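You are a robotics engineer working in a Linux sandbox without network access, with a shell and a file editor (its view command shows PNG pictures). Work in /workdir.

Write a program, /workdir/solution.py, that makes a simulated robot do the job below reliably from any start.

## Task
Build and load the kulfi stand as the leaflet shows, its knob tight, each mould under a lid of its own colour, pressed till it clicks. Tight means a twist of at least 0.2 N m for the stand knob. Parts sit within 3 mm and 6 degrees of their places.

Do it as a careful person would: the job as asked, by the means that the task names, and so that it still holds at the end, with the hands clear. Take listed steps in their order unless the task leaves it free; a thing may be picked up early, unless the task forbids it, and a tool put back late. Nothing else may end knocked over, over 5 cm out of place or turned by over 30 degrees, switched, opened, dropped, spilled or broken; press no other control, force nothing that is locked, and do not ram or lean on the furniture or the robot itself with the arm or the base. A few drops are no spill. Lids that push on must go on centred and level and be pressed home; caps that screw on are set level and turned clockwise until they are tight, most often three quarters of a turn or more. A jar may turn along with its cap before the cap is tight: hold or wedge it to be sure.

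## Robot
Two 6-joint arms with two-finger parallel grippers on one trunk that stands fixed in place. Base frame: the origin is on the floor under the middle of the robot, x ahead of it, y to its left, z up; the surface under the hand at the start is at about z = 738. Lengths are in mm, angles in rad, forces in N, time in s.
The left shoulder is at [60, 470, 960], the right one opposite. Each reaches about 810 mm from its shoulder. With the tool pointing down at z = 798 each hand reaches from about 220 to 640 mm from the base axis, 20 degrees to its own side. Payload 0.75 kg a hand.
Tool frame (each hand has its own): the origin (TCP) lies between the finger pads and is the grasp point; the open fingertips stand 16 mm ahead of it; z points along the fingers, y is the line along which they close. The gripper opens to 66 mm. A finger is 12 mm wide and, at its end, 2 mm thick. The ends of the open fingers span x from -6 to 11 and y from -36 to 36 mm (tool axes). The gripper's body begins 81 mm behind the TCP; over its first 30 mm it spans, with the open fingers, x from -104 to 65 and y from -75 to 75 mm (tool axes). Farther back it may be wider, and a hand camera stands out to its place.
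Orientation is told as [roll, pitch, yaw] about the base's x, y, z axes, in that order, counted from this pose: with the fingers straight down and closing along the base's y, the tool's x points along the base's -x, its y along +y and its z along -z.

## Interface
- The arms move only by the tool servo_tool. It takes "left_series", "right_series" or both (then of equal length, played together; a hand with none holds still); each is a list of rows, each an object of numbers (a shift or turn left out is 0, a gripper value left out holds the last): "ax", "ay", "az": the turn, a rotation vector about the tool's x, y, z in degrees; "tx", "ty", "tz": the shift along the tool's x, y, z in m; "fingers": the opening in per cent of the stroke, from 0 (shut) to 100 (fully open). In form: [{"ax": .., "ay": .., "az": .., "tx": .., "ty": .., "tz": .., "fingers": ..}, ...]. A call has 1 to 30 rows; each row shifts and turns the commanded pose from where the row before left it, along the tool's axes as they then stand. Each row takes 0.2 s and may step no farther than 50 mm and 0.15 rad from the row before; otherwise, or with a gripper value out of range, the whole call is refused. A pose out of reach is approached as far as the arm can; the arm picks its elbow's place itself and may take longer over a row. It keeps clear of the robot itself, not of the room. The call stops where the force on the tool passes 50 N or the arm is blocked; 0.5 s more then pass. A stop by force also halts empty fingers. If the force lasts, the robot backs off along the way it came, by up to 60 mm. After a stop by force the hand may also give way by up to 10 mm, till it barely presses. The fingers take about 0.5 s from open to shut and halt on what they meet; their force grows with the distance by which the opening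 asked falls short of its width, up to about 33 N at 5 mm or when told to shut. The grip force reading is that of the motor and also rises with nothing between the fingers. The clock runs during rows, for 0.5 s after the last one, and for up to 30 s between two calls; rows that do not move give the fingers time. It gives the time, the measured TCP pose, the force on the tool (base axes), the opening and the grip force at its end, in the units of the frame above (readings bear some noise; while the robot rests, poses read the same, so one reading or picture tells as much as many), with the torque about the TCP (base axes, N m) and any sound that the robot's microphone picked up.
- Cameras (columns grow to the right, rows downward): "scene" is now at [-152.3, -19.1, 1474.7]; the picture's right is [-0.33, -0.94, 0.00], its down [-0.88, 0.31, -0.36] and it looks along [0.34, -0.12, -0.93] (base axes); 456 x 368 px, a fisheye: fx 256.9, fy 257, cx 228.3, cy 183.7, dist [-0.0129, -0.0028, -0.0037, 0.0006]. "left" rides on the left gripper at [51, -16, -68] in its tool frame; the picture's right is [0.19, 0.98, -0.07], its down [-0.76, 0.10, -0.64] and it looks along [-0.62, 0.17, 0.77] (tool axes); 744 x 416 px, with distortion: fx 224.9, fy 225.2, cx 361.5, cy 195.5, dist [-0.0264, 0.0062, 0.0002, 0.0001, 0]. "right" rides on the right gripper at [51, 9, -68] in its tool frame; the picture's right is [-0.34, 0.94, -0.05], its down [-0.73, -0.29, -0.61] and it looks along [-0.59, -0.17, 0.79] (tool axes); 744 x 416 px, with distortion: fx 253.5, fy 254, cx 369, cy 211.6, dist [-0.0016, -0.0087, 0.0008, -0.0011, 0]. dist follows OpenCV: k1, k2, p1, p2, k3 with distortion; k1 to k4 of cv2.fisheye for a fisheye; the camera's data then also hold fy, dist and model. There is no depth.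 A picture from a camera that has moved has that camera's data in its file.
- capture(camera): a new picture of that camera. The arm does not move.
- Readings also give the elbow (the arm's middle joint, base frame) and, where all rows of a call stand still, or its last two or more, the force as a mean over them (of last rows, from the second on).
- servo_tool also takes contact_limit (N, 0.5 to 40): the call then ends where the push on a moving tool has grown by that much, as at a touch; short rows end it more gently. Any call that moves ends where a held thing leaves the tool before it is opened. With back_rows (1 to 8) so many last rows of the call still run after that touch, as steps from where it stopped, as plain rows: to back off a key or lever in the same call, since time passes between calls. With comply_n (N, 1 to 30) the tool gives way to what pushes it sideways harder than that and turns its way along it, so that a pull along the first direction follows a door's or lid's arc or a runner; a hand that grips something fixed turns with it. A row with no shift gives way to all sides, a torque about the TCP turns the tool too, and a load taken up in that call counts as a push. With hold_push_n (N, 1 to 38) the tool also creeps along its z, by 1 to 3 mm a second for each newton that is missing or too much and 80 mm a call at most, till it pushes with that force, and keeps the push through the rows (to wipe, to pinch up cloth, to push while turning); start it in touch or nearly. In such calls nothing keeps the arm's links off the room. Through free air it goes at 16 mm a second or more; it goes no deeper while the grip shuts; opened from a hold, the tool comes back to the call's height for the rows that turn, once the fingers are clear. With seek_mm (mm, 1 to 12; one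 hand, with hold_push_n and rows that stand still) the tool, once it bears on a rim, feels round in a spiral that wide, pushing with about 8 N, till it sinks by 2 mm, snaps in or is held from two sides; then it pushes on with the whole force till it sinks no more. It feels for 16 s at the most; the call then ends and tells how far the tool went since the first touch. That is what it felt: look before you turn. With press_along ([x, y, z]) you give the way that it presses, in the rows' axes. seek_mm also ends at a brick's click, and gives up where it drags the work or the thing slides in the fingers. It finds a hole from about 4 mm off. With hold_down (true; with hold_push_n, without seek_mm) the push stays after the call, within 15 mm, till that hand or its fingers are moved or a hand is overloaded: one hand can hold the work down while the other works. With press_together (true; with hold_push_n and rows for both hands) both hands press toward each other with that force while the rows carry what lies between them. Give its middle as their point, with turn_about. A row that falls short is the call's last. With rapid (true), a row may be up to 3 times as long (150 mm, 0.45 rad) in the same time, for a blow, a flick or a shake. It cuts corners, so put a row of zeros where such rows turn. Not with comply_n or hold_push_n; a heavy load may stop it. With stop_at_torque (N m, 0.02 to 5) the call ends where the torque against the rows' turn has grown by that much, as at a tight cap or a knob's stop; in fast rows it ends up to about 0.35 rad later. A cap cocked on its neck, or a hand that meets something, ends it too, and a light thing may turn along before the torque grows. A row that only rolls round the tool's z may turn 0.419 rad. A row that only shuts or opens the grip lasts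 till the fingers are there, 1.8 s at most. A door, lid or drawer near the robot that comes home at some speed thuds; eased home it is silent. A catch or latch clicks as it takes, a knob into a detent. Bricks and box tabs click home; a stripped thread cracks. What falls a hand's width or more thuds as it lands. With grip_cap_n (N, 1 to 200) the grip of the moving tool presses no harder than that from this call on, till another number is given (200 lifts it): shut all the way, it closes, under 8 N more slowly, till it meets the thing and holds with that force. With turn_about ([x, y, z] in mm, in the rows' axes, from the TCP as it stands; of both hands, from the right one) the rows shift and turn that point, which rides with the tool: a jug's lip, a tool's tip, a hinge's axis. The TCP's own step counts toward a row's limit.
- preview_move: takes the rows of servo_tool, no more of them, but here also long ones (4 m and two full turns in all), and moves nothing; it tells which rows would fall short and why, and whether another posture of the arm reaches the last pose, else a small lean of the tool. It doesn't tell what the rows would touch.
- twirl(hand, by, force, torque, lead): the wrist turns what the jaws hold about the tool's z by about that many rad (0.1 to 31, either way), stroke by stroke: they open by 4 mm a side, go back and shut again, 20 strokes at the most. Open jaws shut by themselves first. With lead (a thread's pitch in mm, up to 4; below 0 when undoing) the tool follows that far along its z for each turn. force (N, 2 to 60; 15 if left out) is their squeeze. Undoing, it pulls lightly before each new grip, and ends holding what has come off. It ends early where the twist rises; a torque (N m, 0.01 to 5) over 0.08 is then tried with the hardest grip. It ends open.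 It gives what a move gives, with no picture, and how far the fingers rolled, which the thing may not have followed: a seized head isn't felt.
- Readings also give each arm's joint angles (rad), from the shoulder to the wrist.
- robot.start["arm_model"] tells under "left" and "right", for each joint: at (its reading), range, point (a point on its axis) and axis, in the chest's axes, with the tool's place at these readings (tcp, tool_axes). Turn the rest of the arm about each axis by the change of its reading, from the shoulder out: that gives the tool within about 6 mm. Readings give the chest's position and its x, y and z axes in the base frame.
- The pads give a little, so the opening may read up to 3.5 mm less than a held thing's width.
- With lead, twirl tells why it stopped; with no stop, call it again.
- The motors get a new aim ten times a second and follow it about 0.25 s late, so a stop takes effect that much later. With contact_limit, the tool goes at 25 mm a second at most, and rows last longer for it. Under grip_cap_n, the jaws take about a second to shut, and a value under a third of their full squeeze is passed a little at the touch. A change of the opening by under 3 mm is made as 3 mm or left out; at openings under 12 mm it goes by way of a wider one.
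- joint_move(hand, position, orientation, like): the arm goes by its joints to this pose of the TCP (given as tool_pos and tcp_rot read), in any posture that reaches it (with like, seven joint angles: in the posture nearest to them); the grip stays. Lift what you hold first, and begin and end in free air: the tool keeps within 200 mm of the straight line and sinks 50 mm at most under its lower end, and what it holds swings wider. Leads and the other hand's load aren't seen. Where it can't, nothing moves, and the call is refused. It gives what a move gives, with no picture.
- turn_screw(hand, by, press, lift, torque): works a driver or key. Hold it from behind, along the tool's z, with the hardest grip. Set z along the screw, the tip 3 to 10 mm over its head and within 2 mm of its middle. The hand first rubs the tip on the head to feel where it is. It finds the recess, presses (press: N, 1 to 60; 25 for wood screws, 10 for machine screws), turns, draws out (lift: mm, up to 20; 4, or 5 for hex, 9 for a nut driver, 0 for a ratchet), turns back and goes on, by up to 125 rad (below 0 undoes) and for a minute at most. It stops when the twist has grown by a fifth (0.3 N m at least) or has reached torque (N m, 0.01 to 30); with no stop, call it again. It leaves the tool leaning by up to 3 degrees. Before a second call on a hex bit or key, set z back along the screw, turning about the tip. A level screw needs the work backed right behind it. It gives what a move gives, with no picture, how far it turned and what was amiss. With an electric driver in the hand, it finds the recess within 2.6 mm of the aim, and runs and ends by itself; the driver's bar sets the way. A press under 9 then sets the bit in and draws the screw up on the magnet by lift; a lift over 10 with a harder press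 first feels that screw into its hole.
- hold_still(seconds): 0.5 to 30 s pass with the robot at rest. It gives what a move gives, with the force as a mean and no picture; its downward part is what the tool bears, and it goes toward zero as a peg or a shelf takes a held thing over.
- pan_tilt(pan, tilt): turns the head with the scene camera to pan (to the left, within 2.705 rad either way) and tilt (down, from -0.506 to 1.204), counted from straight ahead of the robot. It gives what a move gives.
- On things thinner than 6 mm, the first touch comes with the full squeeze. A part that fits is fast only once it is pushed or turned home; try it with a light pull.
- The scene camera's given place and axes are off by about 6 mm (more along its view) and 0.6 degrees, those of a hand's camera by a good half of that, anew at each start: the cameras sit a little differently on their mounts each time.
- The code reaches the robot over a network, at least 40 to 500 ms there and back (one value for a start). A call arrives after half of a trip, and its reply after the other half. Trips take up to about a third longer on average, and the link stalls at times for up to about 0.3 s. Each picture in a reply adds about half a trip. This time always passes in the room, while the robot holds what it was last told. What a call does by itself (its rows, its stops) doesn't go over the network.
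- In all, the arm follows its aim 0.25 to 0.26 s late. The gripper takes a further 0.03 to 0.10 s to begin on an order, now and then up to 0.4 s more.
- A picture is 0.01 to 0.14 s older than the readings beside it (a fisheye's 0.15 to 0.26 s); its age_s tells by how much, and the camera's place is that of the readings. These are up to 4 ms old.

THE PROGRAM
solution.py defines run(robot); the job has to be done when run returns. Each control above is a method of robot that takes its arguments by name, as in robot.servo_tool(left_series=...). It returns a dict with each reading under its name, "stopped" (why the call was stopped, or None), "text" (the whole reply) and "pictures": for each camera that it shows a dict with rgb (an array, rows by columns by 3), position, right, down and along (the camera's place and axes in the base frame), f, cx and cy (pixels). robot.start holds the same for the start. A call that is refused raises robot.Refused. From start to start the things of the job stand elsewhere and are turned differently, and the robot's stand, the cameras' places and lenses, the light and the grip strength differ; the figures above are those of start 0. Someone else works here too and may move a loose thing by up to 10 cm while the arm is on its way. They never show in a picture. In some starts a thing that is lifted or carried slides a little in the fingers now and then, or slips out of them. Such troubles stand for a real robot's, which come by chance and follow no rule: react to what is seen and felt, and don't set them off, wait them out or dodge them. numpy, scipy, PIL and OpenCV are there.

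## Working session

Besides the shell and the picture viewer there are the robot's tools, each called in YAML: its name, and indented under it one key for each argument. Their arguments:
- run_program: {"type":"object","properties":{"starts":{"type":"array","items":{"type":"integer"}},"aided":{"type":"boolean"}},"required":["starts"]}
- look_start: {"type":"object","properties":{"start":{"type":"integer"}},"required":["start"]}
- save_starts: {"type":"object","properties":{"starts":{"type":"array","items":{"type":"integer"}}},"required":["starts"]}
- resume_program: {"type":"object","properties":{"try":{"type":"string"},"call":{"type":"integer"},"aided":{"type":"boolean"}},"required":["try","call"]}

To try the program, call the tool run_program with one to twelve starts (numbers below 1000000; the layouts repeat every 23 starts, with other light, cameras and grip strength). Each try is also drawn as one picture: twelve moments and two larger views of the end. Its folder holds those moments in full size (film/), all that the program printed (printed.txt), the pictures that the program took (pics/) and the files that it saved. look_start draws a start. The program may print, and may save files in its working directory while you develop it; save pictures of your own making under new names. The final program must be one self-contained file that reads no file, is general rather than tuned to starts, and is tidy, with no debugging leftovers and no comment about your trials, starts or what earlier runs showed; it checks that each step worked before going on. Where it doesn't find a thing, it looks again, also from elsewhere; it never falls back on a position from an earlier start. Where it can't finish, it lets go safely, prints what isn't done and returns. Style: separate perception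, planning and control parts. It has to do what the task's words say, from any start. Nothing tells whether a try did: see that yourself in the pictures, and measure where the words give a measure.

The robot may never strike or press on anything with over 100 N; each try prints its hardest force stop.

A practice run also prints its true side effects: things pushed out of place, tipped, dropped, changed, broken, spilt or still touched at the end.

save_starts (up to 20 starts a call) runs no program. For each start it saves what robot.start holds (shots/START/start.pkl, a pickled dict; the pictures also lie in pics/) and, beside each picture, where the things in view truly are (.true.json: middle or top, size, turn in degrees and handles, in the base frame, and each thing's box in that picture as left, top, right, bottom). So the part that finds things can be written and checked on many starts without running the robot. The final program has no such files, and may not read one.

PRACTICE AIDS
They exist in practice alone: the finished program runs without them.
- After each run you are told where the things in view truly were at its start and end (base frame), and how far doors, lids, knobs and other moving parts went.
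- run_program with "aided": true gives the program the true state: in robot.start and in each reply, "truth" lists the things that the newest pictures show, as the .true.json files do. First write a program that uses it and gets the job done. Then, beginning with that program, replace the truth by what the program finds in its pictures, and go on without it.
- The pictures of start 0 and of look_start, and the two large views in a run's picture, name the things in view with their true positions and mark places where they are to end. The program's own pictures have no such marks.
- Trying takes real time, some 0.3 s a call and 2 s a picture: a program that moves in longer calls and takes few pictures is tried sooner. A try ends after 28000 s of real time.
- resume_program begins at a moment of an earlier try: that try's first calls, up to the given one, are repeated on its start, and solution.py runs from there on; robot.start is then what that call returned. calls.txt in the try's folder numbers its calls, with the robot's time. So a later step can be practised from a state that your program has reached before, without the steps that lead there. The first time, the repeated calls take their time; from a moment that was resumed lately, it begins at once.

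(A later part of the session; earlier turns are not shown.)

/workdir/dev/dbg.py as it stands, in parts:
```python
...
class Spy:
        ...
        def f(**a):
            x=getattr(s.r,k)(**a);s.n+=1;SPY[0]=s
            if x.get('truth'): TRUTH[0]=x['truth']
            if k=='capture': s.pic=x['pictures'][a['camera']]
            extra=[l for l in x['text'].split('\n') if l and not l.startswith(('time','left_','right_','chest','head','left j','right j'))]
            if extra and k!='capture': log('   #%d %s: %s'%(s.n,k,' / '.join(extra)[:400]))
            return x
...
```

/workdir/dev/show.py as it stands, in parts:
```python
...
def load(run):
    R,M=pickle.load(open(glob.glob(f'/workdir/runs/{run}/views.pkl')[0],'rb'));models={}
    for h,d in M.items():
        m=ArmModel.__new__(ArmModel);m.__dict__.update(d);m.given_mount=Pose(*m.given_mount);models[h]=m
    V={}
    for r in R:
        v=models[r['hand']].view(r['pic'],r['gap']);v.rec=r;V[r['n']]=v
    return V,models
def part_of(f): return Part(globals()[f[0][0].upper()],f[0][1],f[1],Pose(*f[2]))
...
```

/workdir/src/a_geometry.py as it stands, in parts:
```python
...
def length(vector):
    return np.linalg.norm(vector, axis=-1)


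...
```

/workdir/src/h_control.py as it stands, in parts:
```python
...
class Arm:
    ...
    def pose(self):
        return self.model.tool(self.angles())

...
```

```bash
cd /workdir && cat src/i_task.py dev/dbg.py dev/e8.py dev/show.py
```

```text
# ----------------------------------------------------------------------------------------------
# The job
# ----------------------------------------------------------------------------------------------

TABLE = 738.0       # roughly, till the survey has measured it

# Viewpoints as (yaw off the arm's line, lean, distance).
SURVEY_OWN_SIDE = [(0, 30, 330), (-30, 20, 260), (-85, 0, 250), (0, 5, 230), (85, 0, 250), (55, 25, 280)]
SURVEY_MIDDLE = [(45, 15, 300), (-5, 15, 260)]
CLOSE_LOOKS = [(yaw, 15, 200) for yaw in (-60, -30, 0, 30, 60)]


class Job:
    def __init__(self, robot):
        self.robot = robot
        self.arms = self.left, self.right = [Arm(robot, hand) for hand in HANDS]
        self.head = HeadModel()
        self.table = TABLE
        self.parts = []

    def part(self, kind):
        return next(part for part in self.parts if part.kind is kind)

    def others(self, *parts):
        return [part for part in self.parts if part not in parts]

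    def room(self, *without):
        return Room(self.table + TRAY, self.others(*without))

    def go(self, arm, pose):
        arm.travel(pose, self.room(), hand_points(arm.model, OPEN))

    def park(self, arm):
        self.go(arm, Pose(np.array([270, np.sign(arm.model.shoulder[1]) * 440, 1000]), TOOL_DOWN))

    def looks(self, arm, poses):
        for pose in poses:
            self.go(arm, pose)
            yield arm.look()

    def survey(self):
        self.robot.pan_tilt(pan=0.05, tilt=0.8)
        for arm in self.arms:
            self.park(arm)
        overview = self.robot.capture(camera="scene")["pictures"]["scene"]
        self.parts = spot_kit(self.head.view(overview), self.table)
        sides = [np.mean([part.at(part.kind.focus) for part in self.parts if part.colour], axis=0), self.part(DISC).pose.p]
        views = []
        for arm, side in zip(self.arms, sides):
            pictures, readings = [], []
            for target, choices in ((side, SURVEY_OWN_SIDE), (self.part(BASE).pose.p, SURVEY_MIDDLE)):
                for pose in viewpoints(arm.model, self.room(), target, choices, 40):
                    arm.travel(pose, self.room(), hand_points(arm.model, OPEN), 35)
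                    pictures.append(self.robot.capture(camera=arm.name)["pictures"][arm.name])
                    readings.append(read_pose(arm.reading, arm.name))
            self.park(arm)
            arm.model.find_mount(pictures, readings)
            views += [arm.model.view(picture, OPEN) for picture in pictures]
        calibrate(self.head.view(overview), views, self.others(self.part(TUBE)))
        self.table = self.part(BASE).pose.p[2]
        self.part(TUBE).scale = self.part(DISC).scale
        return views

    def locate(self, arm, part):
        poses = viewpoints(arm.model, self.room(), part.at(part.kind.focus), CLOSE_LOOKS)
        views = list(self.looks(arm, [poses[0], poses[-1]]))
        pose = recognise(views, part, part.pose.p + level_grid(120, 2.5), self.others(part), 3)
        if pose is None:
            raise Trouble(f"the {part} was not found")
        part.pose = pose
        return views

    def pick(self, arm, part, targets, **wishes):
        views = self.locate(arm, part)
        grasp = plan_grasp(arm.model, Room(self.table, self.others(part)), part, targets, **wishes)
        if grasp is None:
            raise Trouble(f"the {part} cannot be reached")
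        self.go(arm, grasp.moved(-50 * grasp.R[:, 2]))
        views.append(arm.look())
        if recognise(views[-1:], part, part.pose.p + level_grid(2, 1), self.others(part)) is None:
            return self.pick(arm, part, targets, **wishes)
        pose = recognise(views, part, part.pose.p + level_grid(2, 1), self.others(part))
        grasp = grasp.moved(pose.at(part.kind.grip[1] * part.scale * UP) - part.at(part.kind.grip[1]))
        part.pose = pose
        above = grasp.moved(UP * ((part.kind.profile[-1][1] - part.kind.grip[1]) * part.scale + 10))
        arm.move(above, gap=opening(part))
        arm.settle(above, PAD, 0.6)
        arm.move(grasp, 4)
        arm.grip(0, 33)
        return part.pose.inverse() @ arm.pose()

    def let_go(self, arm, part):
        arm.grip(opening(part))
        arm.move(arm.model.tool(arm.goal).moved(45 * UP))
        arm.grip(OPEN)

    def bring_base(self):
        base = self.part(BASE)
        place = stand_place(self.left.model, self.right.model, base, self.others(base))
        arm = min(self.arms, key=lambda arm: length(arm.model.shoulder - base.pose.p))
        hold = self.pick(arm, base, [place], pull=unit(place.p - base.pose.p))
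        grasp = aim = arm.model.tool(arm.goal)
        for _ in range(4):
            missing = level(place.p - arm.pose().at(PAD))
            log('drag', missing, arm.gap(), (arm.angles() - arm.goal) * 1e3, 'z', arm.pose().at(PAD)[2] - grasp.at(PAD)[2])
            if length(missing) < 4:
                break
            aim = aim.moved(missing)
            arm.move(aim, 12)
        arm.move(grasp.moved(level(arm.pose().at(PAD) - grasp.at(PAD))))
        base.pose = base.pose.moved(level(arm.pose().at(PAD) - base.pose.p))
        self.let_go(arm, base)
        self.park(arm)
        self.locate(self.right, base)

    def carry(self, arm, part, hold, pose, above):
        hand = hand_points(arm.model, opening(part))
        pose = best_spin(arm.model, Room(self.table, self.others(part)), hand, pose, hold)
        arm.travel(pose.moved(above * UP) @ hold, self.room(part), np.vstack([hand, hold.local(part.surface())]), 12)
        return pose



import pickle,time,traceback,sys
np.set_printoptions(suppress=True,linewidth=220,precision=2)
OUT=open('out.txt','w');VIEWS=[];TRUTH=[None];T0=time.time()
def log(*a): print(*a,file=OUT,flush=True)
cn=dict(yell='yellow',mang='yellow',pink='pink',rose='pink',gree='green',pist='green')
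def dots(im,view,shape,pose,u,col,k=1,r=10,cover=()):
    o=outline(view,shape,pose,u,cover);px=view.project(pose.at(o.points))
    for p in px[o.exposed&view.visible(px)]: cv2.circle(im,tuple((((p+.5)*k-.5)*16).clip(-1e5,1e5).astype(int).tolist()),r,col,-1,cv2.LINE_AA,4)
class Spy:
    def __init__(s,r): s.r=r;s.start=r.start;s.Refused=r.Refused;s.n=0;s.pic=None
    def __getattr__(s,k):
        def f(**a):
            x=getattr(s.r,k)(**a);s.n+=1;SPY[0]=s
            if x.get('truth'): TRUTH[0]=x['truth']
            if k=='capture': s.pic=x['pictures'][a['camera']]
            extra=[l for l in x['text'].split('\n') if l and not l.startswith(('time','left_','right_','chest','head','left j','right j'))]
            if extra and k!='capture': log('   #%d %s: %s'%(s.n,k,' / '.join(extra)[:400]))
            return x
        return f
SPY=[None]
_look=Arm.look
def look(s):
    v=_look(s);v.n=SPY[0].n;v.rec=dict(n=v.n,hand=s.name,pic=SPY[0].pic,gap=s.gap(),fits=[],truth=TRUTH[0]);VIEWS.append(v.rec);return v
Arm.look=look
_fit=fit
def fit(views,shape,pose,scale,*a,**k):
    f=_fit(views,shape,pose,scale,*a,**k)
    if hasattr(views[-1],'rec'):
        fr=sys._getframe(1)
        while fr.f_code.co_name[0]=='<': fr=fr.f_back
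        p=fr.f_locals.get('part');n=(p.kind.name,p.colour) if p else None
        log('  fit',fr.f_code.co_name,p,[v.n for v in views if hasattr(v,'n')],'sup %.2f seen %.2f'%(f.support,f.seen),'p',f.pose.p.round(1),'d',(f.pose.p-pose.p).round(1),'ax',(f.pose.R[:2,2]/DEG).round(1))
        for v in views:
            if hasattr(v,'rec'): v.rec['fits'].append((n,scale,tuple(f.pose),f.support))
    return f
_settle=Arm.settle
def settle(s,goal,point,*a,**k):
    n=SPY[0].n;r=_settle(s,goal,point,*a,**k);log('  settle #%d tries'%SPY[0].n,SPY[0].n-n,s.pose().at(point)-goal.at(point),'trim',(s.trim*1e3).round(0));return r
Arm.settle=settle
def dump(job):
    pickle.dump((VIEWS,{a.name:{k:(tuple(v) if isinstance(v,Pose) else v) for k,v in a.model.__dict__.items()} for a in job.arms}),open('views.pkl','wb'))
def truth_of(part):
    c=[t for t in TRUTH[0] if t['name'].endswith(part.kind.name) and cn.get(t['name'][:4])==part.colour]
    return min(c,key=lambda t:length(np.array(t['centre'])-part.pose.p)) if c else None
def peck(arm,part,hold,entry,off,deep=4.5):
    foot=hold.local(np.zeros(3))
    _settle(arm,entry.moved(off)@hold,foot,.6,5,6)
    q=arm.angles();J=arm.model.jacobian(q,arm.model.forward(q).at(foot))[:3,1]
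    m=arm.pose().at(foot)-entry.p;m0=m-J*m[2]/J[2]
    arm.sink(m[2]+deep);m1=arm.pose().at(foot)-entry.p
    log('peck #%d'%SPY[0].n,part,'aim',off@entry.R,'est',m0@entry.R,'after',m1@entry.R,'lag',((arm.angles()-arm.goal)*1e3).round())
    return m1
def state(tag,arm,hold,entry): log(tag,'#%d'%SPY[0].n,(arm.pose().at(hold.local(np.zeros(3)))-entry.p)@entry.R,'lag',((arm.angles()-arm.aim)*1e3).round(),'gap',arm.gap(),'M',arm.reading[arm.name+'_moment'][2],'F',arm.reading[arm.name+'_contact_force'])
def run(robot):
    job=Job(Spy(robot))
    try:
        job.survey();log('surveyed',time.time()-T0)
        job.robot.capture(camera='scene');t=truth_of(job.part(TUBE));job.part(TUBE).pose=upright(t['centre'][:2]+[t['foot_top_z'][0]])
        job.bring_base();base=job.part(BASE);arm=job.right;z=9;u=base.scale
        for part in (job.part(TUBE),job.part(DISC),job.part(KNOB)):
            log('==',part,SPY[0].n)
            entry=upright(base.at(79.3))
            hold=job.pick(arm,part,[entry]);home=arm.model.tool(arm.goal);log('gap',arm.gap(),'lean',np.arccos(-home.R[2,2])/DEG,'q',arm.goal)
            entry=job.carry(arm,part,hold,entry,15)
            v=arm.look();hold=find_hold(v,part,hold) or hold;foot=hold.local(np.zeros(3))
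            if part.kind is KNOB: break
            for k in range(9):
                if peck(arm,part,hold,entry,heading(k*2.4)*.4*np.sqrt(k),7)[2]<-2.8: break
                arm.sink(-12)
            seat=Pose(base.at(z),entry.R);arm.move(seat.moved(-3*UP)@hold,4);state('seated',arm,hold,seat)
            part.pose=seat;job.let_go(arm,part);z+=part.kind.profile[-1][1]
        peck(arm,part,hold,entry,np.zeros(3),6);find_hold(arm.look(),part,hold)
        for k in range(1,5):
            arm.follow([[arm.model.angles(entry.moved(-6*UP)@upright(np.zeros(3),-a)@hold) for a in np.linspace(k-1,k,6)*.55]],12);state('turn',arm,hold,entry)
        arm.look()
        for k in range(6):
            arm.reading=job.robot.twirl(hand='right',by=6.3,force=20,torque=.35,lead=1.5);state('twirl',arm,hold,entry)
            if 'twist' in arm.reading['text']: break
        arm.look();arm.aim=arm.goal=arm.angles();part.pose=upright(base.at(z));job.let_go(arm,part);job.park(arm)
        arm=job.left;disc=job.part(DISC)
        V=list(job.looks(arm,viewpoints(arm.model,job.room(),disc.pose.p,CLOSE_LOOKS)[::4]))
        disc.pose=best_first(search(V,disc.edges,about(2,y),u,disc.pose.p+level_grid(6,2))[0] for y in np.arange(15)*4*DEG)[0].pose
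        disc.pose=fit(V,disc.edges,disc.pose,u,(5,5,5),.01,.1).pose
        for i,colour in enumerate(('yellow','green')):
            near=lambda k:min((p for p in job.parts if p.kind is k and p.colour==colour),key=lambda p:length(p.pose.p-[300,300,0]))
            mould,lid=near(MOULD),near(LID);part=mould;log('==',part,SPY[0].n)
            seat=upright(level(disc.pose.at(HOLE_PLACES[3*i]*u))+UP*base.at(9)[2])
            hold=job.pick(arm,part,[seat]);seat=job.carry(arm,part,hold,seat,65*u);hold=find_hold(arm.look(),part,hold) or hold
            arm.settle(seat@hold,PAD,1,30);arm.move(seat.moved(-4*UP)@hold,4);state('seated',arm,hold,seat);part.pose=seat;job.let_go(arm,part)
            V=list(job.looks(arm,viewpoints(arm.model,job.room(),part.at(90),CLOSE_LOOKS)[::4]))
            part.pose=fit(V,part.edges,part.pose,u,(3,3,5),.05,0,90,reaches=(8,5,3,2,2),cover=job.others(part)).pose;log(truth_of(part),truth_of(base))
            part=lid;log('==',part,SPY[0].n);entry=Pose(mould.at(91.7),mould.pose.R)
            hold=job.pick(arm,part,[entry]);entry=job.carry(arm,part,hold,entry,15);hold=find_hold(arm.look(),part,hold) or hold
            for k in range(10)[::-1]:
                peck(arm,part,hold,entry,heading(k*2.4)*3*np.sqrt(k/9),7)
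                if k: arm.sink(-12)
            a=arm.aim;J=arm.model.jacobian(a,arm.model.forward(a).at(PAD))[:3]
            for F in (4,8,12,16,22,28,34):
                tx=arm.send(np.linspace(arm.aim,a-J[2]*F/arm.STIFFNESS,4));state('press %d'%F,arm,hold,entry)
                if 'click' in tx: break
            arm.look();arm.goal=arm.angles();arm.send([a,arm.goal-[0,.02,.005,0,0,0]]);part.pose=entry.moved(-8*UP);job.let_go(arm,part);arm.look();log(truth_of(part),truth_of(mould))
    except Exception: log(traceback.format_exc())
    dump(job)
from common import *
def load(run):
    R,M=pickle.load(open(glob.glob(f'/workdir/runs/{run}/views.pkl')[0],'rb'));models={}
    for h,d in M.items():
        m=ArmModel.__new__(ArmModel);m.__dict__.update(d);m.given_mount=Pose(*m.given_mount);models[h]=m
    V={}
    for r in R:
        v=models[r['hand']].view(r['pic'],r['gap']);v.rec=r;V[r['n']]=v
    return V,models
def part_of(f): return Part(globals()[f[0][0].upper()],f[0][1],f[1],Pose(*f[2]))
def crop(v,p,size,draw=True,more=()):
    px=v.project(p.pose.at(p.surface()));lo=(px.min(0)-8).clip(0,[700,380]);hi=(px.max(0)+8).clip(40,[744,416]);k=size/(hi-lo).max()
    lo=lo.astype(int);hi=hi.astype(int);im=cv2.resize(v.rgb.astype(np.uint8),None,fx=k,fy=k,interpolation=cv2.INTER_CUBIC)
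    if draw:
        for q in (p,*more): dots(im,v,q.edges,q.pose,q.scale,(0,255,255) if q.colour else (255,0,0),k,14)
    a,b=(lo*k).astype(int),(hi*k).astype(int);im=im[a[1]:b[1],a[0]:b[0]].copy();cv2.putText(im,str(v.rec['n']),(2,12),0,.45,(255,255,0));return im
if __name__=='__main__':
    V,M=load(sys.argv[1]);ims=[]
    for n in sys.argv[4:]:
        v=V[int(n.strip('rf'))];F=v.rec['fits']
        if 'f' in n or not F:
            im=v.rgb.astype(np.uint8)
            if 'r' not in n:
                for f in F:
                    if f[0]: p=part_of(f);dots(im,v,p.edges,p.pose,p.scale,(0,255,255) if f[3]>.6 else (255,0,0),1,12)
            cv2.putText(im,n,(2,12),0,.45,(255,255,0));ims.append(im if 'f' in n else cv2.resize(im,None,fx=int(sys.argv[2])/744,fy=int(sys.argv[2])/744))
        else: ims.append(crop(v,part_of(max(F[::-1],key=lambda f:f[3]>.3)),int(sys.argv[2]),'r' not in n))
    save(ims,int(sys.argv[3]))
```

```bash
cd /workdir && cat dev/common.py src/e_leaflet.py && cut -c1-260 runs/017_start12/out.txt | head -60
```

```text
import pickle,sys,glob,time
exec(''.join(open(f).read() for f in sorted(glob.glob('/workdir/src/*.py'))))
exec(open('/workdir/dev/e6.py').read().split('def run')[0])
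np.set_printoptions(suppress=True,linewidth=220,precision=2)
def dots(im,view,shape,pose,u,col,k=1,r=10):
    for p in view.project(pose.at(outline(view,shape,pose,u).points)): cv2.circle(im,tuple((((p+.5)*k-.5)*16).clip(-1e5,1e5).astype(int).tolist()),r,col,-1,cv2.LINE_AA,4)
def save(ims,cols,name='a',sc=1):
    h=max(i.shape[0] for i in ims);w=max(i.shape[1] for i in ims);M=np.zeros((-(-len(ims)//cols)*h,cols*w,3),np.uint8)
    for k,i in enumerate(ims): r,c=divmod(k,cols);M[r*h:r*h+i.shape[0],c*w:c*w+i.shape[1]]=i
    cv2.imwrite(f'/workdir/v/{name}.png',cv2.resize(M,None,fx=sc,fy=sc,interpolation=cv2.INTER_AREA)[...,::-1])
def surveys(only=None):
    for s in only or (3,4,6,8,9,12,14,15,17,19,21,23):
        st,T,log=pickle.load(open(f'/workdir/runs/011_start{s}/log.pkl','rb'));yield s,st,true_parts(T),log
def surveyed(only=None):
    C=pickle.load(open('/workdir/dev/surv.pkl','rb'))
    for s,st,P,log in surveys(only):
        head,M,parts,X=C[s];parts=[Part(globals()[k.upper()],*a) for k,*a in parts]
        for p in P: p.pose=X.inverse()@p.pose
        yield s,head.view(log[0][1]),[M[c].view(p,66) for c,p,r in log[1:]],M,parts,P
# ----------------------------------------------------------------------------------------------
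# Perception: the leaflet
# ----------------------------------------------------------------------------------------------

LEAFLETS = (715.0, 0.4)     # x of their foot, and how far they lean back for each mm of height


def leaflet_dots(view, table):
    """The coloured spots on the leaflets as (colour, place), in mm to the right and up the page."""
    right, up = np.meshgrid(np.arange(-450.0, 450), np.arange(300.0))
    page = [LEAFLETS[0] + 20, 0, table] + right[..., None] * [0, -1, 0] + up[..., None] * unit(UP + [LEAFLETS[1], 0, 0])
    image = sample(view.rgb * view.clear[..., None], view.project(page))
    dots = []
    for colour, paint in paints(image / bright_shade(image[20:130])).items():
        mask = cv2.morphologyEx((paint > 0.6).astype(np.uint8), cv2.MORPH_OPEN, np.ones((3, 3)))
        _, _, stats, middles = cv2.connectedComponentsWithStats(mask)
        dots += [(colour, np.append(middle, 0)) for middle, (_, _, width, height, _) in zip(middles, stats)
                 if 7 < min(width, height) and max(width, height) < 24]
    return dots


def read_leaflet(view, table):
    """The colours in the order of loading: clockwise in the plan view, from its upper left. None if unclear."""
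    dots = leaflet_dots(view, table)
    places = np.array([place for _, place in dots])
    rings = []
    for one, other in itertools.combinations(places, 2):
        middle, radius = (one + other) / 2, length(one - other) / 2
        if 14 < radius < 30:
            corners = middle + radius * heading(wrap(bearing(one - other), 60 * DEG) + (120 - 60 * np.arange(6)) * DEG)
            distances = length(corners[:, None] - places) / radius
            rings.append((distances.min(axis=1).max(), [dots[k][0] for k in distances.argmin(axis=1)]))
    error, order = min(rings, default=(1, []))
    return order if error < 0.3 and sorted(order) == sorted(2 * COLOURS) else None


surveyed 94.36317086219788
  fit recognise base [67, 71] sup 0.93 seen 0.88 p [489.3 103.2 745. ] d [-0.5  0.2  0.5] ax [0. 0.]
  fit recognise base [67, 71] sup 0.20 seen 0.83 p [528.4  72.  744.8] d [-1.3  1.5  0.4] ax [0. 0.]
  fit recognise base [67, 71] sup 0.22 seen 0.74 p [494.2  61.8 744.1] d [-3.   1.3 -0.4] ax [0. 0.]
  fit recognise base [74] sup 1.00 seen 0.66 p [489.5 103.  743.8] d [ 0.3 -0.2 -1.2] ax [0. 0.]
  fit recognise base [67, 71, 74] sup 0.95 seen 0.80 p [489.3 103.2 744.9] d [ 0.1  0.  -0.1] ax [-0.   0.1]
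  settle #83 tries 8 [-0.65  1.11 -1.13] trim [  1.   3. -10.  -4.   5.   2.]
drag [-164.12  -64.11   -0.  ] 8.2 [ 1.37 -1.36  1.4  -1.28  2.3   6.62] z 0.36422976837513943
drag [-8.81 -1.23 -0.  ] 8.2 [ 13.84   8.13 -12.18   7.34   0.68   2.18] z -0.8220024341638918
drag [-0.81  0.41 -0.  ] 8.2 [ 14.75  11.14 -18.84   7.97   6.48   0.97] z -0.5288810067879695
  fit recognise base [99, 103] sup 0.95 seen 0.82 p [368.7  78.1 745.3] d [0.3 1.1 0.4] ax [0. 0.]
  fit recognise base [99, 103] sup 0.23 seen 0.68 p [273.3 145.1 742.8] d [-2.6  0.6 -2.1] ax [0.  0.1]
  fit recognise base [99, 103] sup 0.25 seen 0.71 p [440.8  46.6 745.7] d [-0.2  2.1  0.8] ax [-0.   0.1]
== tube 103
  fit recognise tube [107, 111] sup 0.97 seen 1.00 p [ 467.5 -117.2  752.9] d [-0.5 -0.2 -3.1] ax [ 0.1 -0.3]
  fit recognise tube [107, 111] sup 0.31 seen 1.00 p [ 548.5 -164.2  764.4] d [-4.5 -4.7  8.4] ax [ 0.3 -0.1]
  fit recognise tube [107, 111] sup 0.20 seen 1.00 p [ 560.8 -112.4  754.4] d [ 0.3 -0.4 -1.6] ax [ 0.  -0.1]
  fit recognise tube [114] sup 0.99 seen 1.00 p [ 467.1 -117.2  754. ] d [-0.5 -0.1  1.1] ax [-0.3 -0.3]
  fit recognise tube [107, 111, 114] sup 0.96 seen 1.00 p [ 467.5 -117.   753. ] d [0.  0.2 0.1] ax [ 0.  -0.3]
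  settle #118 tries 3 [-0.03 -0.12  1.01] trim [ 1.  0.  2. -0.  2.  1.]
gap 22.3 lean 15.06490032141164 q [0.7  0.66 1.49 0.04 0.76 0.11]
  fit find_hold tube [123] sup 0.93 seen 0.74 p [367.5  77.  848.6] d [-0.4 -0.1  0.7] ax [-0.  -0.1]
peck #130 tube aim [0. 0. 0.] est [0.27 0.57 0.  ] after [ -0.94  -0.99 -11.09] lag [-1.  6. -8.  3.  3.  3.]
seated #132 [0.31 0.15 1.01] lag [-2. -1.  9. -3.  7. -3.] gap 22.3 M 0.02 F [2.4, 1.3, 10.7]
== disc 135
  fit recognise disc [139, 143] sup 0.99 seen 0.91 p [ 637.9 -136.6  752.2] d [0.4 0.  0.1] ax [ 0.2 -0. ]
  fit recognise disc [139, 143] sup 0.37 seen 0.73 p [599.9 -82.5 752.4] d [-0.1  1.6  0.3] ax [0.2 0. ]
  fit recognise disc [139, 143] sup 0.35 seen 0.81 p [ 703.9 -130.7  751.8] d [ 1.4 -1.6 -0.3] ax [ 0.2 -0. ]
  fit recognise disc [146] sup 1.00 seen 0.78 p [ 637.5 -136.6  751.9] d [-0.4 -0.  -0.3] ax [ 0.2 -0. ]
  fit recognise disc [139, 143, 146] sup 0.98 seen 0.86 p [ 637.8 -136.6  752. ] d [-0.1 -0.  -0.2] ax [ 0.3 -0.1]
  settle #150 tries 3 [-0.22 -0.43 -0.46] trim [ -1.   4. -20.  -1.  11.   1.]
gap 23.2 lean 19.837300634103798 q [0.51 1.16 0.61 0.05 1.06 0.08]
  fit find_hold disc [156] sup 0.71 seen 0.53 p [368.3  78.8 850.9] d [-0.8  0.6  0.3] ax [-0.1 -0.1]
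peck #163 disc aim [0. 0. 0.] est [-0.6  -0.42  0.  ] after [-0.21  0.87 -1.55] lag [  2.  -8.   9.  -1. -12.   1.]
peck #166 disc aim [-0.07  0.39  0.  ] est [0.09 0.49 0.  ] after [-0.56  0.1  -6.25] lag [-1. -4.  4.  2. -8. -2.]
seated #167 [ 5.34  2.51 19.98] lag [ -4. -14. -13.   1.  20.  -5.] gap 23.2 M 0.03 F [1.5, 0.5, 21.6]
== knob 170
  fit recognise knob [174, 178] sup 0.75 seen 1.00 p [ 450.4 -177.3  752.3] d [-0.3 -0.3 -1.8] ax [-0.   0.1]
  fit recognise knob [174, 178] sup 0.24 seen 0.92 p [ 478.5 -260.5  754.4] d [0.2 4.  0.2] ax [-0.  0.]
  fit recognise knob [174, 178] sup 0.28 seen 1.00 p [438.5 -98.1 751.4] d [ 0.2 -1.  -2.8] ax [-0.  0.]
  fit recognise knob [181] sup 0.71 seen 1.00 p [ 449.1 -178.   754.3] d [-1.3 -0.7  2. ] ax [-0.1  0. ]
  fit recognise knob [174, 178, 181] sup 0.71 seen 1.00 p [ 450.5 -177.4  752.4] d [ 0.1 -0.1  0.1] ax [-0.1  0.1]
  settle #185 tries 3 [-0.45 -0.03 -0.09] trim [ 0. -1.  6. -0. -3. -2.]
gap 28.4 lean 14.995004366206132 q [0.62 0.56 1.75 0.07 0.6  0.02]
  fit find_hold knob [191] sup 0.73 seen 0.58 p [368.7  75.5 850.2] d [-0.9 -1.   3.3] ax [-8.4 -0. ]
peck #198 knob aim [0. 0. 0.] est [-0.36  1.36  0.  ] after [-0.1   1.33  3.17] lag [  0. -21.  11.   5.  -9.  -3.]
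  fit find_hold knob [199] sup 0.77 seen 0.58 p [368.7  77.8 839.6] d [ 0.2 -1.6  1.1] ax [-3.7  2.9]
turn #200 [1.59 1.17 0.86] lag [ -1.  41.  26.  -1. -13.  -5.] gap 28.4 M 0.03 F [7.4, 13.3, -2.1]
turn #201 [1.34 2.61 0.72] lag [  0.  -6.  29.   2. -18.  -2.] gap 28.4 M 0.06 F [1.6, 3.5, 4.1]
turn #202 [-3.39 -0.37  0.34] lag [  3. -16.  47.  -2. -43.   8.] gap 28.4 M 0.02 F [3.2, 6.9, 4.5]
turn #203 [-18.66 -15.57  -0.11] lag [ -0. -17.  37.  -3. -39.  -2.] gap 28.4 M 0.1 F [1.3, 1.8, 4.7]
   #205 twirl: fingers rolled: 0.035 / strokes: 2 / stopped: the grip shut on nothing
twirl #205 [-20.48 -23.17  -2.79] lag [ -2. -12.  37.  -1.  -3. 717.] gap 0.0 M 0.03 F [-2.4, -4.6, 0.4]
   #206 twirl: fingers rolled: 0.0 / strokes: 0 / stopped: the jaws are shut, and hold nothing
twirl #206 [-20.43 -23.25  -2.7 ] lag [ -2. -12.  37.  -1.  -3. 716.] gap 0.0 M 0.01 F [-2.9, -4.1, -0.6]
   #207 twirl: fingers rolled: 0.0 / strokes: 0 / stopped: the jaws are shut, and hold nothing
twirl #207 [-20.43 -23.25  -2.7 ] lag [ -2. -12.  37.  -1.  -3. 716.] gap 0.0 M 0.0 F [-2.4, -4.4, 0.2]
   #208 twirl: fingers rolled: 0.0 / strokes: 0 / stopped: the jaws are shut, and hold nothing
twirl #208 [-20.43 -23.25  -2.7 ] lag [ -2. -12.  37.  -1.  -3. 716.] gap 0.0 M -0.01 F [-2.5, -4.4, 0.2]
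   #209 twirl: fingers rolled: 0.0 / strokes: 0 / stopped: the jaws are shut, and hold nothing
```

```bash
cd /workdir && cut -c1-220 runs/017_start9/out.txt | head -60; ls runs/017_start9; head -c 1500 runs/017_start9/calls.txt
```

```text
surveyed 91.83988523483276
  fit recognise base [68, 72] sup 0.89 seen 0.87 p [468.5  20.9 748.6] d [ 0.2 -0.3 -0.2] ax [-0. -0.]
  fit recognise base [68, 72] sup 0.29 seen 0.61 p [515.7 -67.7 746.4] d [-0.1 -1.4 -2.4] ax [-0.  0.]
  fit recognise base [68, 72] sup 0.29 seen 0.65 p [486.2 -64.5 751. ] d [0.4 4.3 2.2] ax [-0.  0.]
  fit recognise base [75] sup 0.95 seen 0.64 p [468.5  20.8 748.5] d [-0.  -0.1 -0.1] ax [-0. -0.]
  fit recognise base [68, 72, 75] sup 0.90 seen 0.77 p [468.5  20.9 748.6] d [-0. -0. -0.] ax [ 0. -0.]
  settle #84 tries 8 [-0.09 -0.04  1.04] trim [ 1. -2. -5.  1.  5.  2.]
drag [-158.32   13.87   -0.  ] 7.1 [ 0.38  2.91 -2.1  -0.74  1.82 -2.67] z -1.1282426332469413
drag [-5.05 -0.96 -0.  ] 7.1 [  7.2    9.65 -12.69   7.69   7.74   1.55] z -1.6116232617598598
drag [ 0.18 -0.48 -0.  ] 7.1 [ 7.51  8.59 -9.88  7.43  6.34  1.96] z -1.8194272720787694
  fit recognise base [100, 104] sup 0.89 seen 0.96 p [309.7  35.2 750.1] d [ 0.4 -0.1  1.6] ax [ 0. -0.]
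  fit recognise base [100, 104] sup 0.24 seen 0.78 p [361.1  92.5 748.1] d [-0.7  2.2 -0.5] ax [ 0. -0.]
  fit recognise base [100, 104] sup 0.21 seen 0.73 p [337.7 120.7 743.9] d [ 0.9  2.9 -4.7] ax [ 0. -0.]
== tube 104
  fit recognise tube [108, 112] sup 0.99 seen 1.00 p [ 435.4 -325.7  756.1] d [-0.1 -0.7  2.1] ax [-0.2 -0. ]
  fit recognise tube [108, 112] sup 0.43 seen 0.72 p [ 538.8 -338.   755.4] d [-1.7  2.   1.4] ax [0.  0.2]
  fit recognise tube [108, 112] sup 0.16 seen 0.98 p [ 477.8 -305.2  749.7] d [ 2.3 -0.2 -4.3] ax [0.1 0.1]
  fit recognise tube [115] sup 0.99 seen 1.00 p [ 435.3 -325.8  756.1] d [-0.1  1.  -0. ] ax [-0.2 -0.1]
  fit recognise tube [108, 112, 115] sup 0.99 seen 1.00 p [ 435.5 -325.8  756.1] d [ 0.  -0.  -0.1] ax [-0.2 -0.1]
  settle #118 tries 2 [ 0.9  -0.05  0.92] trim [ 2.  2.  0. -4.  1.  2.]
gap 19.0 lean 0.1518230232182972 q [ 0.37  0.46  1.87 -0.    0.79 -0.03]
  fit find_hold tube [124] sup 0.96 seen 0.70 p [308.9  34.9 842.6] d [ 0.1 -0.1  0.7] ax [-0.1 -0.5]
peck #126 tube aim [0. 0. 0.] est [ 0.53 -0.12  0.  ] after [-1.09 -0.23 -6.55] lag [  1.  -4.   9.  -0. -10.   3.]
seated #128 [-0.1   0.41  0.71] lag [-1. -3.  6. -3.  4. -1.] gap 19.0 M 0.0 F [4.8, 8.8, 13.3]
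== disc 131
  fit recognise disc [135, 139] sup 1.00 seen 0.99 p [ 549.9 -266.5  755.6] d [-0.  -0.  -0.4] ax [-0. -0.]
  fit recognise disc [135, 139] sup 0.28 seen 0.83 p [ 495.9 -246.5  755.6] d [-1.5 -0.1 -0.3] ax [ 0. -0.]
  fit recognise disc [135, 139] sup 0.30 seen 0.83 p [ 540.2 -209.8  755.6] d [ 0.3  1.7 -0.4] ax [-0.  0.]
  fit recognise disc [142] sup 0.99 seen 0.93 p [ 549.9 -266.3  755.9] d [0.  0.1 0.3] ax [ 0. -0.]
  fit recognise disc [135, 139, 142] sup 0.99 seen 0.97 p [ 550.  -266.4  755.6] d [0.1 0.1 0. ] ax [-0.  -0.1]
  settle #145 tries 2 [0.08 0.27 0.42] trim [-1. -1.  3.  3. -0. -2.]
gap 21.2 lean 0.018865080214011957 q [ 0.4   0.86  1.18 -0.    1.09 -0.04]
  fit find_hold disc [151] sup 0.87 seen 0.66 p [308.4  35.2 841.2] d [-0.6  0.1  0.3] ax [ 0.2 -0.1]
peck #153 disc aim [0. 0. 0.] est [ 0.01 -0.29 -0.  ] after [ 0.25 -0.01 -0.7 ] lag [ -1. -11.   4.   2.  -6.   2.]
peck #157 disc aim [0.18 0.35 0.  ] est [0.27 0.61 0.  ] after [ 0.61  1.29 -0.6 ] lag [  2. -14.   4.  -0.  -5.   9.]
peck #160 disc aim [-0.53 -0.19  0.  ] est [-0.21  0.14  0.  ] after [-0.12  0.65 -0.71] lag [  2. -16.   8.  -0.  -9.   2.]
peck #167 disc aim [ 0.64 -0.26  0.  ] est [ 0.33 -0.32  0.  ] after [ 0.77  0.29 -0.72] lag [  0. -18.  15.   2. -15.   7.]
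peck #170 disc aim [-0.34  0.72  0.  ] est [-0.19  0.78  0.  ] after [-0.38  1.37 -0.81] lag [  0. -18.  13.   3. -12.   4.]
peck #173 disc aim [-0.27 -0.85  0.  ] est [ 0.06 -0.83  0.  ] after [-0.42 -0.14 -0.71] lag [  1. -18.  13.  -0. -12.   6.]
peck #176 disc aim [0.85 0.49 0.  ] est [0.36 0.76 0.  ] after [ 0.5   1.67 -0.52] lag [  1. -22.  20.   2. -17.   8.]
peck #180 disc aim [-1.03  0.23  0.  ] est [-0.93 -0.08  0.  ] after [-1.23  0.37 -0.8 ] lag [  0. -17.   8.   0.  -8.  -3.]
peck #183 disc aim [ 0.65 -0.93  0.  ] est [ 0.68 -0.92  0.  ] after [ 0.87 -0.51 -0.5 ] lag [  1. -16.   5.  -0.  -5.   3.]
seated #185 [10.22 -0.93 26.38] lag [  0. -36. -12.  -2.   5.   0.] gap 21.2 M 0.05 F [5.1, 10.1, 28.1]
   #186 servo_tool: right hand out of reach, approached as far as the arm can: row 1 (row 1: the arm can't take that pose from this posture; short by 0.0 mm and 0.07 rad)
Traceback (most recent call last):
  File "solution.py", line 1255, in run
    part.pose=seat;job.let_go(arm,part);z+=part.kind.profile[-1][1]
                   ~~~~~~~~~~^^^^^^^^^^
  File "solution.py", line 1154, in let_go
    arm.grip(opening(part))
    ~~~~~~~~^^^^^^^^^^^^^^^
  File "solution.py", line 1056, in grip
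    self.send([self.aim] * 3, gap, grip_cap_n=force)
    ~~~~~~~~~^^^^^^^^^^^^^^^^^^^^^^^^^^^^^^^^^^^^^^^
  File "solution.py", line 1004, in send
    raise Trouble(f"the {self.name} arm stopped: {self.reading['stopped'] or 'out of reach'}")
<run_path>.Trouble: the right arm stopped: out of reach

calls.txt
film
film.png
out.txt
pics
printed.txt
solution.py
views.pkl
1 0.8 s joint_move
2 1.6 s joint_move
3 2.9 s pan_tilt
4 8.2 s servo_tool
5 9.0 s joint_move
6 15.6 s servo_tool
7 17.2 s servo_tool
8 18.0 s joint_move
9 18.1 s capture
10 27.5 s servo_tool
11 28.3 s joint_move
12 28.4 s capture
13 32.5 s servo_tool
14 33.3 s joint_move
15 33.4 s capture
16 37.5 s servo_tool
17 38.3 s joint_move
18 38.4 s capture
19 43.5 s servo_tool
20 44.3 s joint_move
21 44.4 s capture
22 49.7 s servo_tool
23 50.5 s joint_move
24 50.6 s capture
25 54.1 s servo_tool
26 54.9 s joint_move
27 55.0 s capture
28 59.7 s servo_tool
29 60.5 s joint_move
30 60.6 s capture
31 64.7 s servo_tool
32 65.5 s joint_move
33 65.6 s capture
34 72.3 s servo_tool
35 73.8 s servo_tool
36 74.6 s joint_move
37 79.8 s servo_tool
38 80.6 s joint_move
39 80.7 s capture
40 84.8 s servo_tool
41 85.6 s joint_move
42 85.7 s capture
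43 89.8 s servo_tool
44 90.6 s joint_move
45 90.7 s capture
46 95.8 s servo_tool
47 96.6 s joint_move
48 96.7 s capture
49 101.8 s servo_tool
50 102.6 s joint_move
51 102.7 s capture
52 106.2 s servo_tool
53 107.0 s joint_move
54 107.1 s capture
55 112.4 s servo_tool
56 113.2 s joint_move
57 113.3 s capture
58 117.2 s servo_tool
59 118.0 s joint_move
60 118.1 s capture
61 124.8 s servo_tool
62 127.0 s servo_tool
63 127.9 s joint_move
64 137.0 s capture
65 143.7 s servo_tool
66 147.1 s servo_tool
67 147.9 s joint_move
68 148.0 s capture
69 154.7 s servo_tool
70 155.5 s servo_tool
71 156.3 s joint_move
72 156.4 s capture
73 162.6 s servo_tool
74 163.4 s joint_m
```

View /workdir/runs/017_start12/film.png

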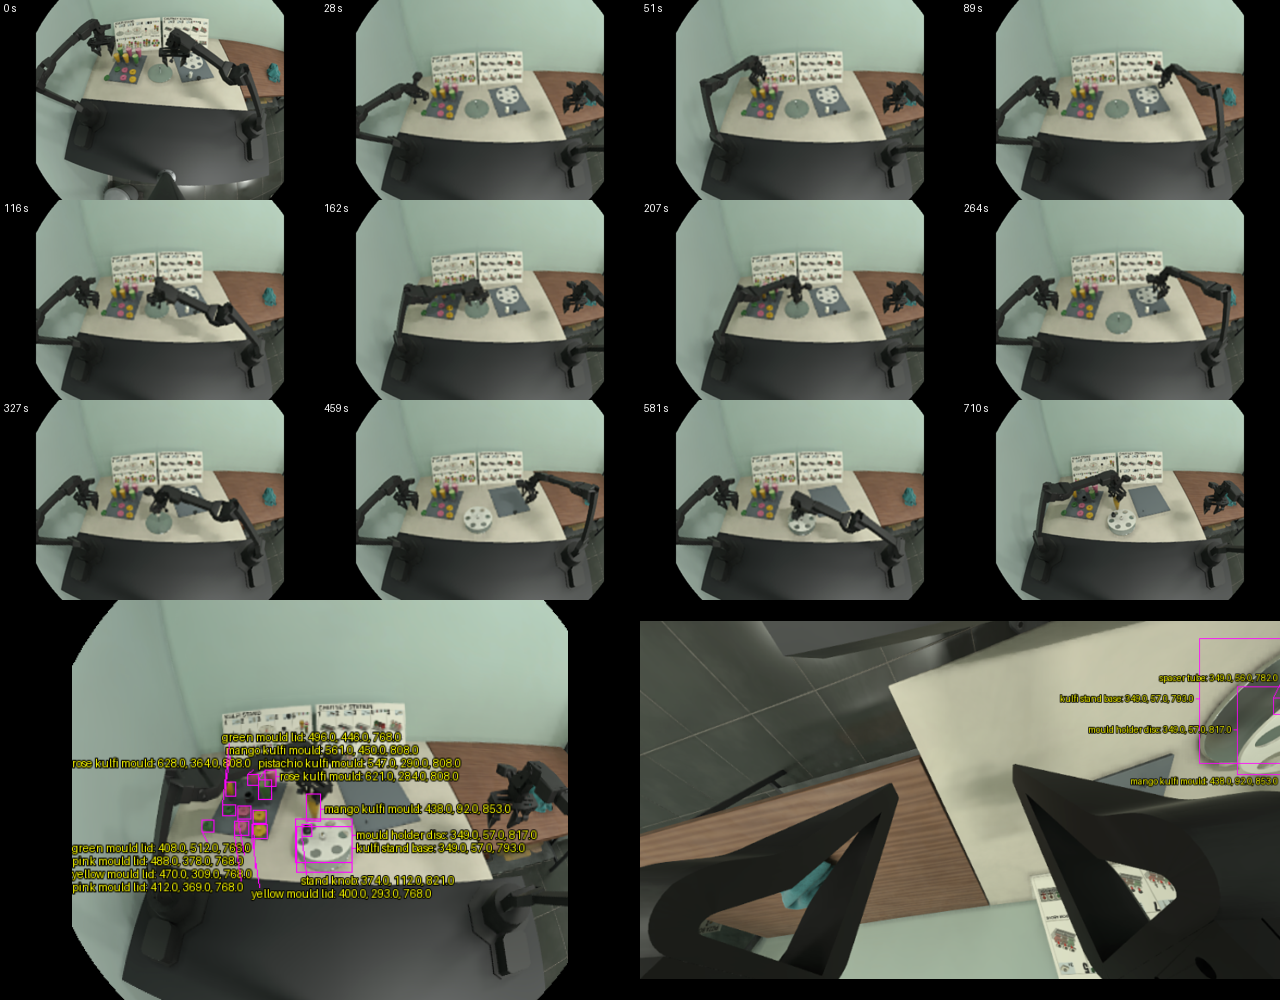

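```bash
cd /workdir/dev && cat > t10.py <<'E'
from show import *
for r in sys.argv[1:]:
    V,M=load(r)
    for h,m in M.items(): print(r,h,(m.errors[:6]*1e3).round(),m.errors[6:9].round(1),m.errors[9:12].round(2),(m.errors[12:]*1e3).round(1),m.mount_shift.round(1))
    for n,v in V.items():
        F=[f for f in v.rec['fits'] if f[0] and f[3]>.6]
        if F and v.rec['truth']:
            p=part_of(F[-1]);c=[t for t in v.rec['truth'] if t['name'].endswith(p.kind.name)]
            if c:
                t=min(c,key=lambda t:length(np.array(t['centre'])-p.pose.p));print(n,v.rec['hand'],p,p.pose.p.round(1),t['centre'],t['foot_top_z'])
E
python t10.py 017_start12 017_start9 | head -50
```

```text
017_start12 left [-16.   0.   2.  49. -50. -11.] [ 1.3 -1.5 -2.8] [-0.05  0.07 -0.05] [-3.8  3.3 -0.3] [-5.9  2.2  0.9]
017_start12 right [ 16.   7.  -0. -61. -37. -35.] [ 2.7  3.6 -1.7] [-0.01  0.47 -0.18] [-1.5  0.1 -1. ] [-4.5  2.8  4.5]
67 left base [489.3 103.2 744.9] [480.0, 103.0, 793.0] [748.0, 837.0]
71 left base [489.3 103.2 744.9] [480.0, 103.0, 793.0] [748.0, 837.0]
74 left base [489.3 103.2 744.9] [480.0, 103.0, 793.0] [748.0, 837.0]
99 right base [368.7  78.1 745.3] [359.0, 77.0, 793.0] [748.0, 837.0]
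103 right base [368.7  78.1 745.3] [359.0, 77.0, 793.0] [748.0, 837.0]
107 right tube [ 467.5 -117.   753. ] [458.0, -117.0, 780.0] [756.0, 804.0]
111 right tube [ 467.5 -117.   753. ] [458.0, -117.0, 780.0] [756.0, 804.0]
114 right tube [ 467.5 -117.   753. ] [458.0, -117.0, 780.0] [756.0, 804.0]
123 right tube [367.5  77.  848.6] [358.0, 77.0, 874.0] [850.0, 898.0]
139 right disc [ 637.8 -136.6  752. ] [628.0, -136.0, 766.0] [756.0, 775.0]
143 right disc [ 637.8 -136.6  752. ] [628.0, -136.0, 766.0] [756.0, 775.0]
146 right disc [ 637.8 -136.6  752. ] [628.0, -136.0, 766.0] [756.0, 775.0]
156 right disc [368.3  78.8 850.9] [358.0, 79.0, 863.0] [853.0, 872.0]
174 right knob [ 450.5 -177.4  752.4] [441.0, -178.0, 770.0] [756.0, 784.0]
178 right knob [ 450.5 -177.4  752.4] [441.0, -178.0, 770.0] [756.0, 784.0]
181 right knob [ 450.5 -177.4  752.4] [441.0, -178.0, 770.0] [756.0, 784.0]
191 right knob [368.7  75.5 850.2] [359.0, 77.0, 864.0] [850.0, 878.0]
199 right knob [368.7  77.8 839.6] [360.0, 81.0, 852.0] [835.0, 869.0]
229 left yellow mould [563.2 370.1 752.2] [554.0, 370.0, 808.0] [756.0, 860.0]
233 left yellow mould [563.2 370.1 752.2] [554.0, 370.0, 808.0] [756.0, 860.0]
236 left yellow mould [563.2 370.1 752.2] [554.0, 370.0, 808.0] [756.0, 860.0]
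244 left yellow mould [437.4  95.2 827.2] [430.0, 96.0, 883.0] [830.0, 935.0]
017_start9 left [  6.  -2.   3. -33. -16.  -9.] [-2.6  2.5  2.8] [ 0.08  0.17 -0.28] [-3.8 -0.6 -0.3] [-4.   0.2  1.1]
017_start9 right [-4.  0.  0.  2. 14.  1.] [-0.5  0.8  1.4] [-0.13 -0.15 -0.07] [-6.1 -0.6  0. ] [0.9 0.9 2.7]
68 left base [468.5  20.9 748.6] [470.0, 22.0, 786.0] [747.0, 825.0]
72 left base [468.5  20.9 748.6] [470.0, 22.0, 786.0] [747.0, 825.0]
75 left base [468.5  20.9 748.6] [470.0, 22.0, 786.0] [747.0, 825.0]
100 right base [309.7  35.2 750.1] [312.0, 35.0, 786.0] [747.0, 825.0]
104 right base [309.7  35.2 750.1] [312.0, 35.0, 786.0] [747.0, 825.0]
108 right tube [ 435.5 -325.8  756.1] [438.0, -325.0, 775.0] [754.0, 796.0]
112 right tube [ 435.5 -325.8  756.1] [438.0, -325.0, 775.0] [754.0, 796.0]
115 right tube [ 435.5 -325.8  756.1] [438.0, -325.0, 775.0] [754.0, 796.0]
124 right tube [308.9  34.9 842.6] [311.0, 35.0, 860.0] [839.0, 881.0]
135 right disc [ 550.  -266.4  755.6] [553.0, -266.0, 763.0] [754.0, 771.0]
139 right disc [ 550.  -266.4  755.6] [553.0, -266.0, 763.0] [754.0, 771.0]
142 right disc [ 550.  -266.4  755.6] [553.0, -266.0, 763.0] [754.0, 771.0]
151 right disc [308.4  35.2 841.2] [310.0, 35.0, 847.0] [838.0, 856.0]
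```

```bash
cd /workdir && cat dev/e9.py; ls runs/012_start9 runs/016_start9; tail -5 runs/016_start9/calls.txt; grep -n -i "base" runs/012_start9/out.txt | cut -c1-260 | head -20; grep -rn -i "payload\|heavy" runs/*/out.txt runs/*/printed.txt | cut -c1-300 | head
```

```text
def run(robot):
  robot=Spy(robot)
  for h,P in (('right',[315,40,865.]),('left',[330,20,865.])):
        arm=Arm(robot,h);m=arm.model;sk=np.array([1,1,1,1,-1,1]);pt=np.array([2.5,0,40])
        yaw=bearing(np.array(P)-m.shoulder);goal=Pose(np.array(P),tool_axes(yaw));F=about(2,yaw)
        q=m.angles(goal);q0=arm.goal;arm.follow([q]);T=goal.at(pt)
        for k in range(4):
            arm.follow([q-.014*sk,q],6.);L=[];arm.send([arm.aim-[0,.012,0,0,0,0]])
            z0=(arm.pose().at(pt)-T)[2]
            for dz in (0,0,0,0,-1,-2,-3,-4,-6,-8):
                e=T+UP*(z0+dz)-arm.pose().at(pt);J=m.jacobian(arm.angles(),m.forward(arm.angles()).at(pt))[:3]
                dq=np.zeros(6)
                if dz: dq[2:5]=np.linalg.solve(J[:,2:5],e)
                else: dq[3:5]=np.linalg.solve(J[:2,3:5],e[:2])
                a=arm.angles();arm.send([arm.aim+dq*s for s in (.33,.66,1,1)])
                L.append(np.r_[(arm.pose().at(pt)-T-UP*(z0+dz))@F,dq[2:5]*1e3,(arm.angles()-a)[:5]*1e3])
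            log(np.round(L,1))
        arm.follow([q0])
runs/012_start9:
calls.txt
film
film.png
out.txt
pics
printed.txt
solution.py
views.pkl

runs/016_start9:
calls.txt
film
film.png
out.txt
pics
printed.txt
solution.py
50 79.4 s servo_tool
51 83.4 s servo_tool
52 84.3 s joint_move
53 89.9 s servo_tool
54 90.7 s servo_tool
72:== base 217
73:  fit recognise base [219, 222] sup 0.88 seen 0.85 p [467.7  20.8 748.8] d [-0.1 -0.3  0.1] ax [0. 0.]
74:  fit recognise base [219, 222] sup 0.12 seen 0.69 p [476.6  55.8 747. ] d [ 0.8  0.6 -1.7] ax [0. 0.]
75:  fit recognise base [219, 222] sup 0.23 seen 0.73 p [441.7   4.9 746.3] d [-0.1 -0.2 -2.4] ax [0. 0.]
76:  fit recognise base [219, 222, 224] sup 0.88 seen 0.77 p [467.7  20.8 748.8] d [ 0.  0. -0.] ax [ 0. -0.]
78:  fit find_hold base [235] sup 0.94 seen 0.36 p [468.3  22.3 748.9] d [ 0.3  1.3 -0.2] ax [0.  1.1]
81:  fit find_hold base [237] sup 0.91 seen 0.35 p [461.7  30.1 760.7] d [ 0.5  0.5 -0.1] ax [ 1.5 -0.9]
```

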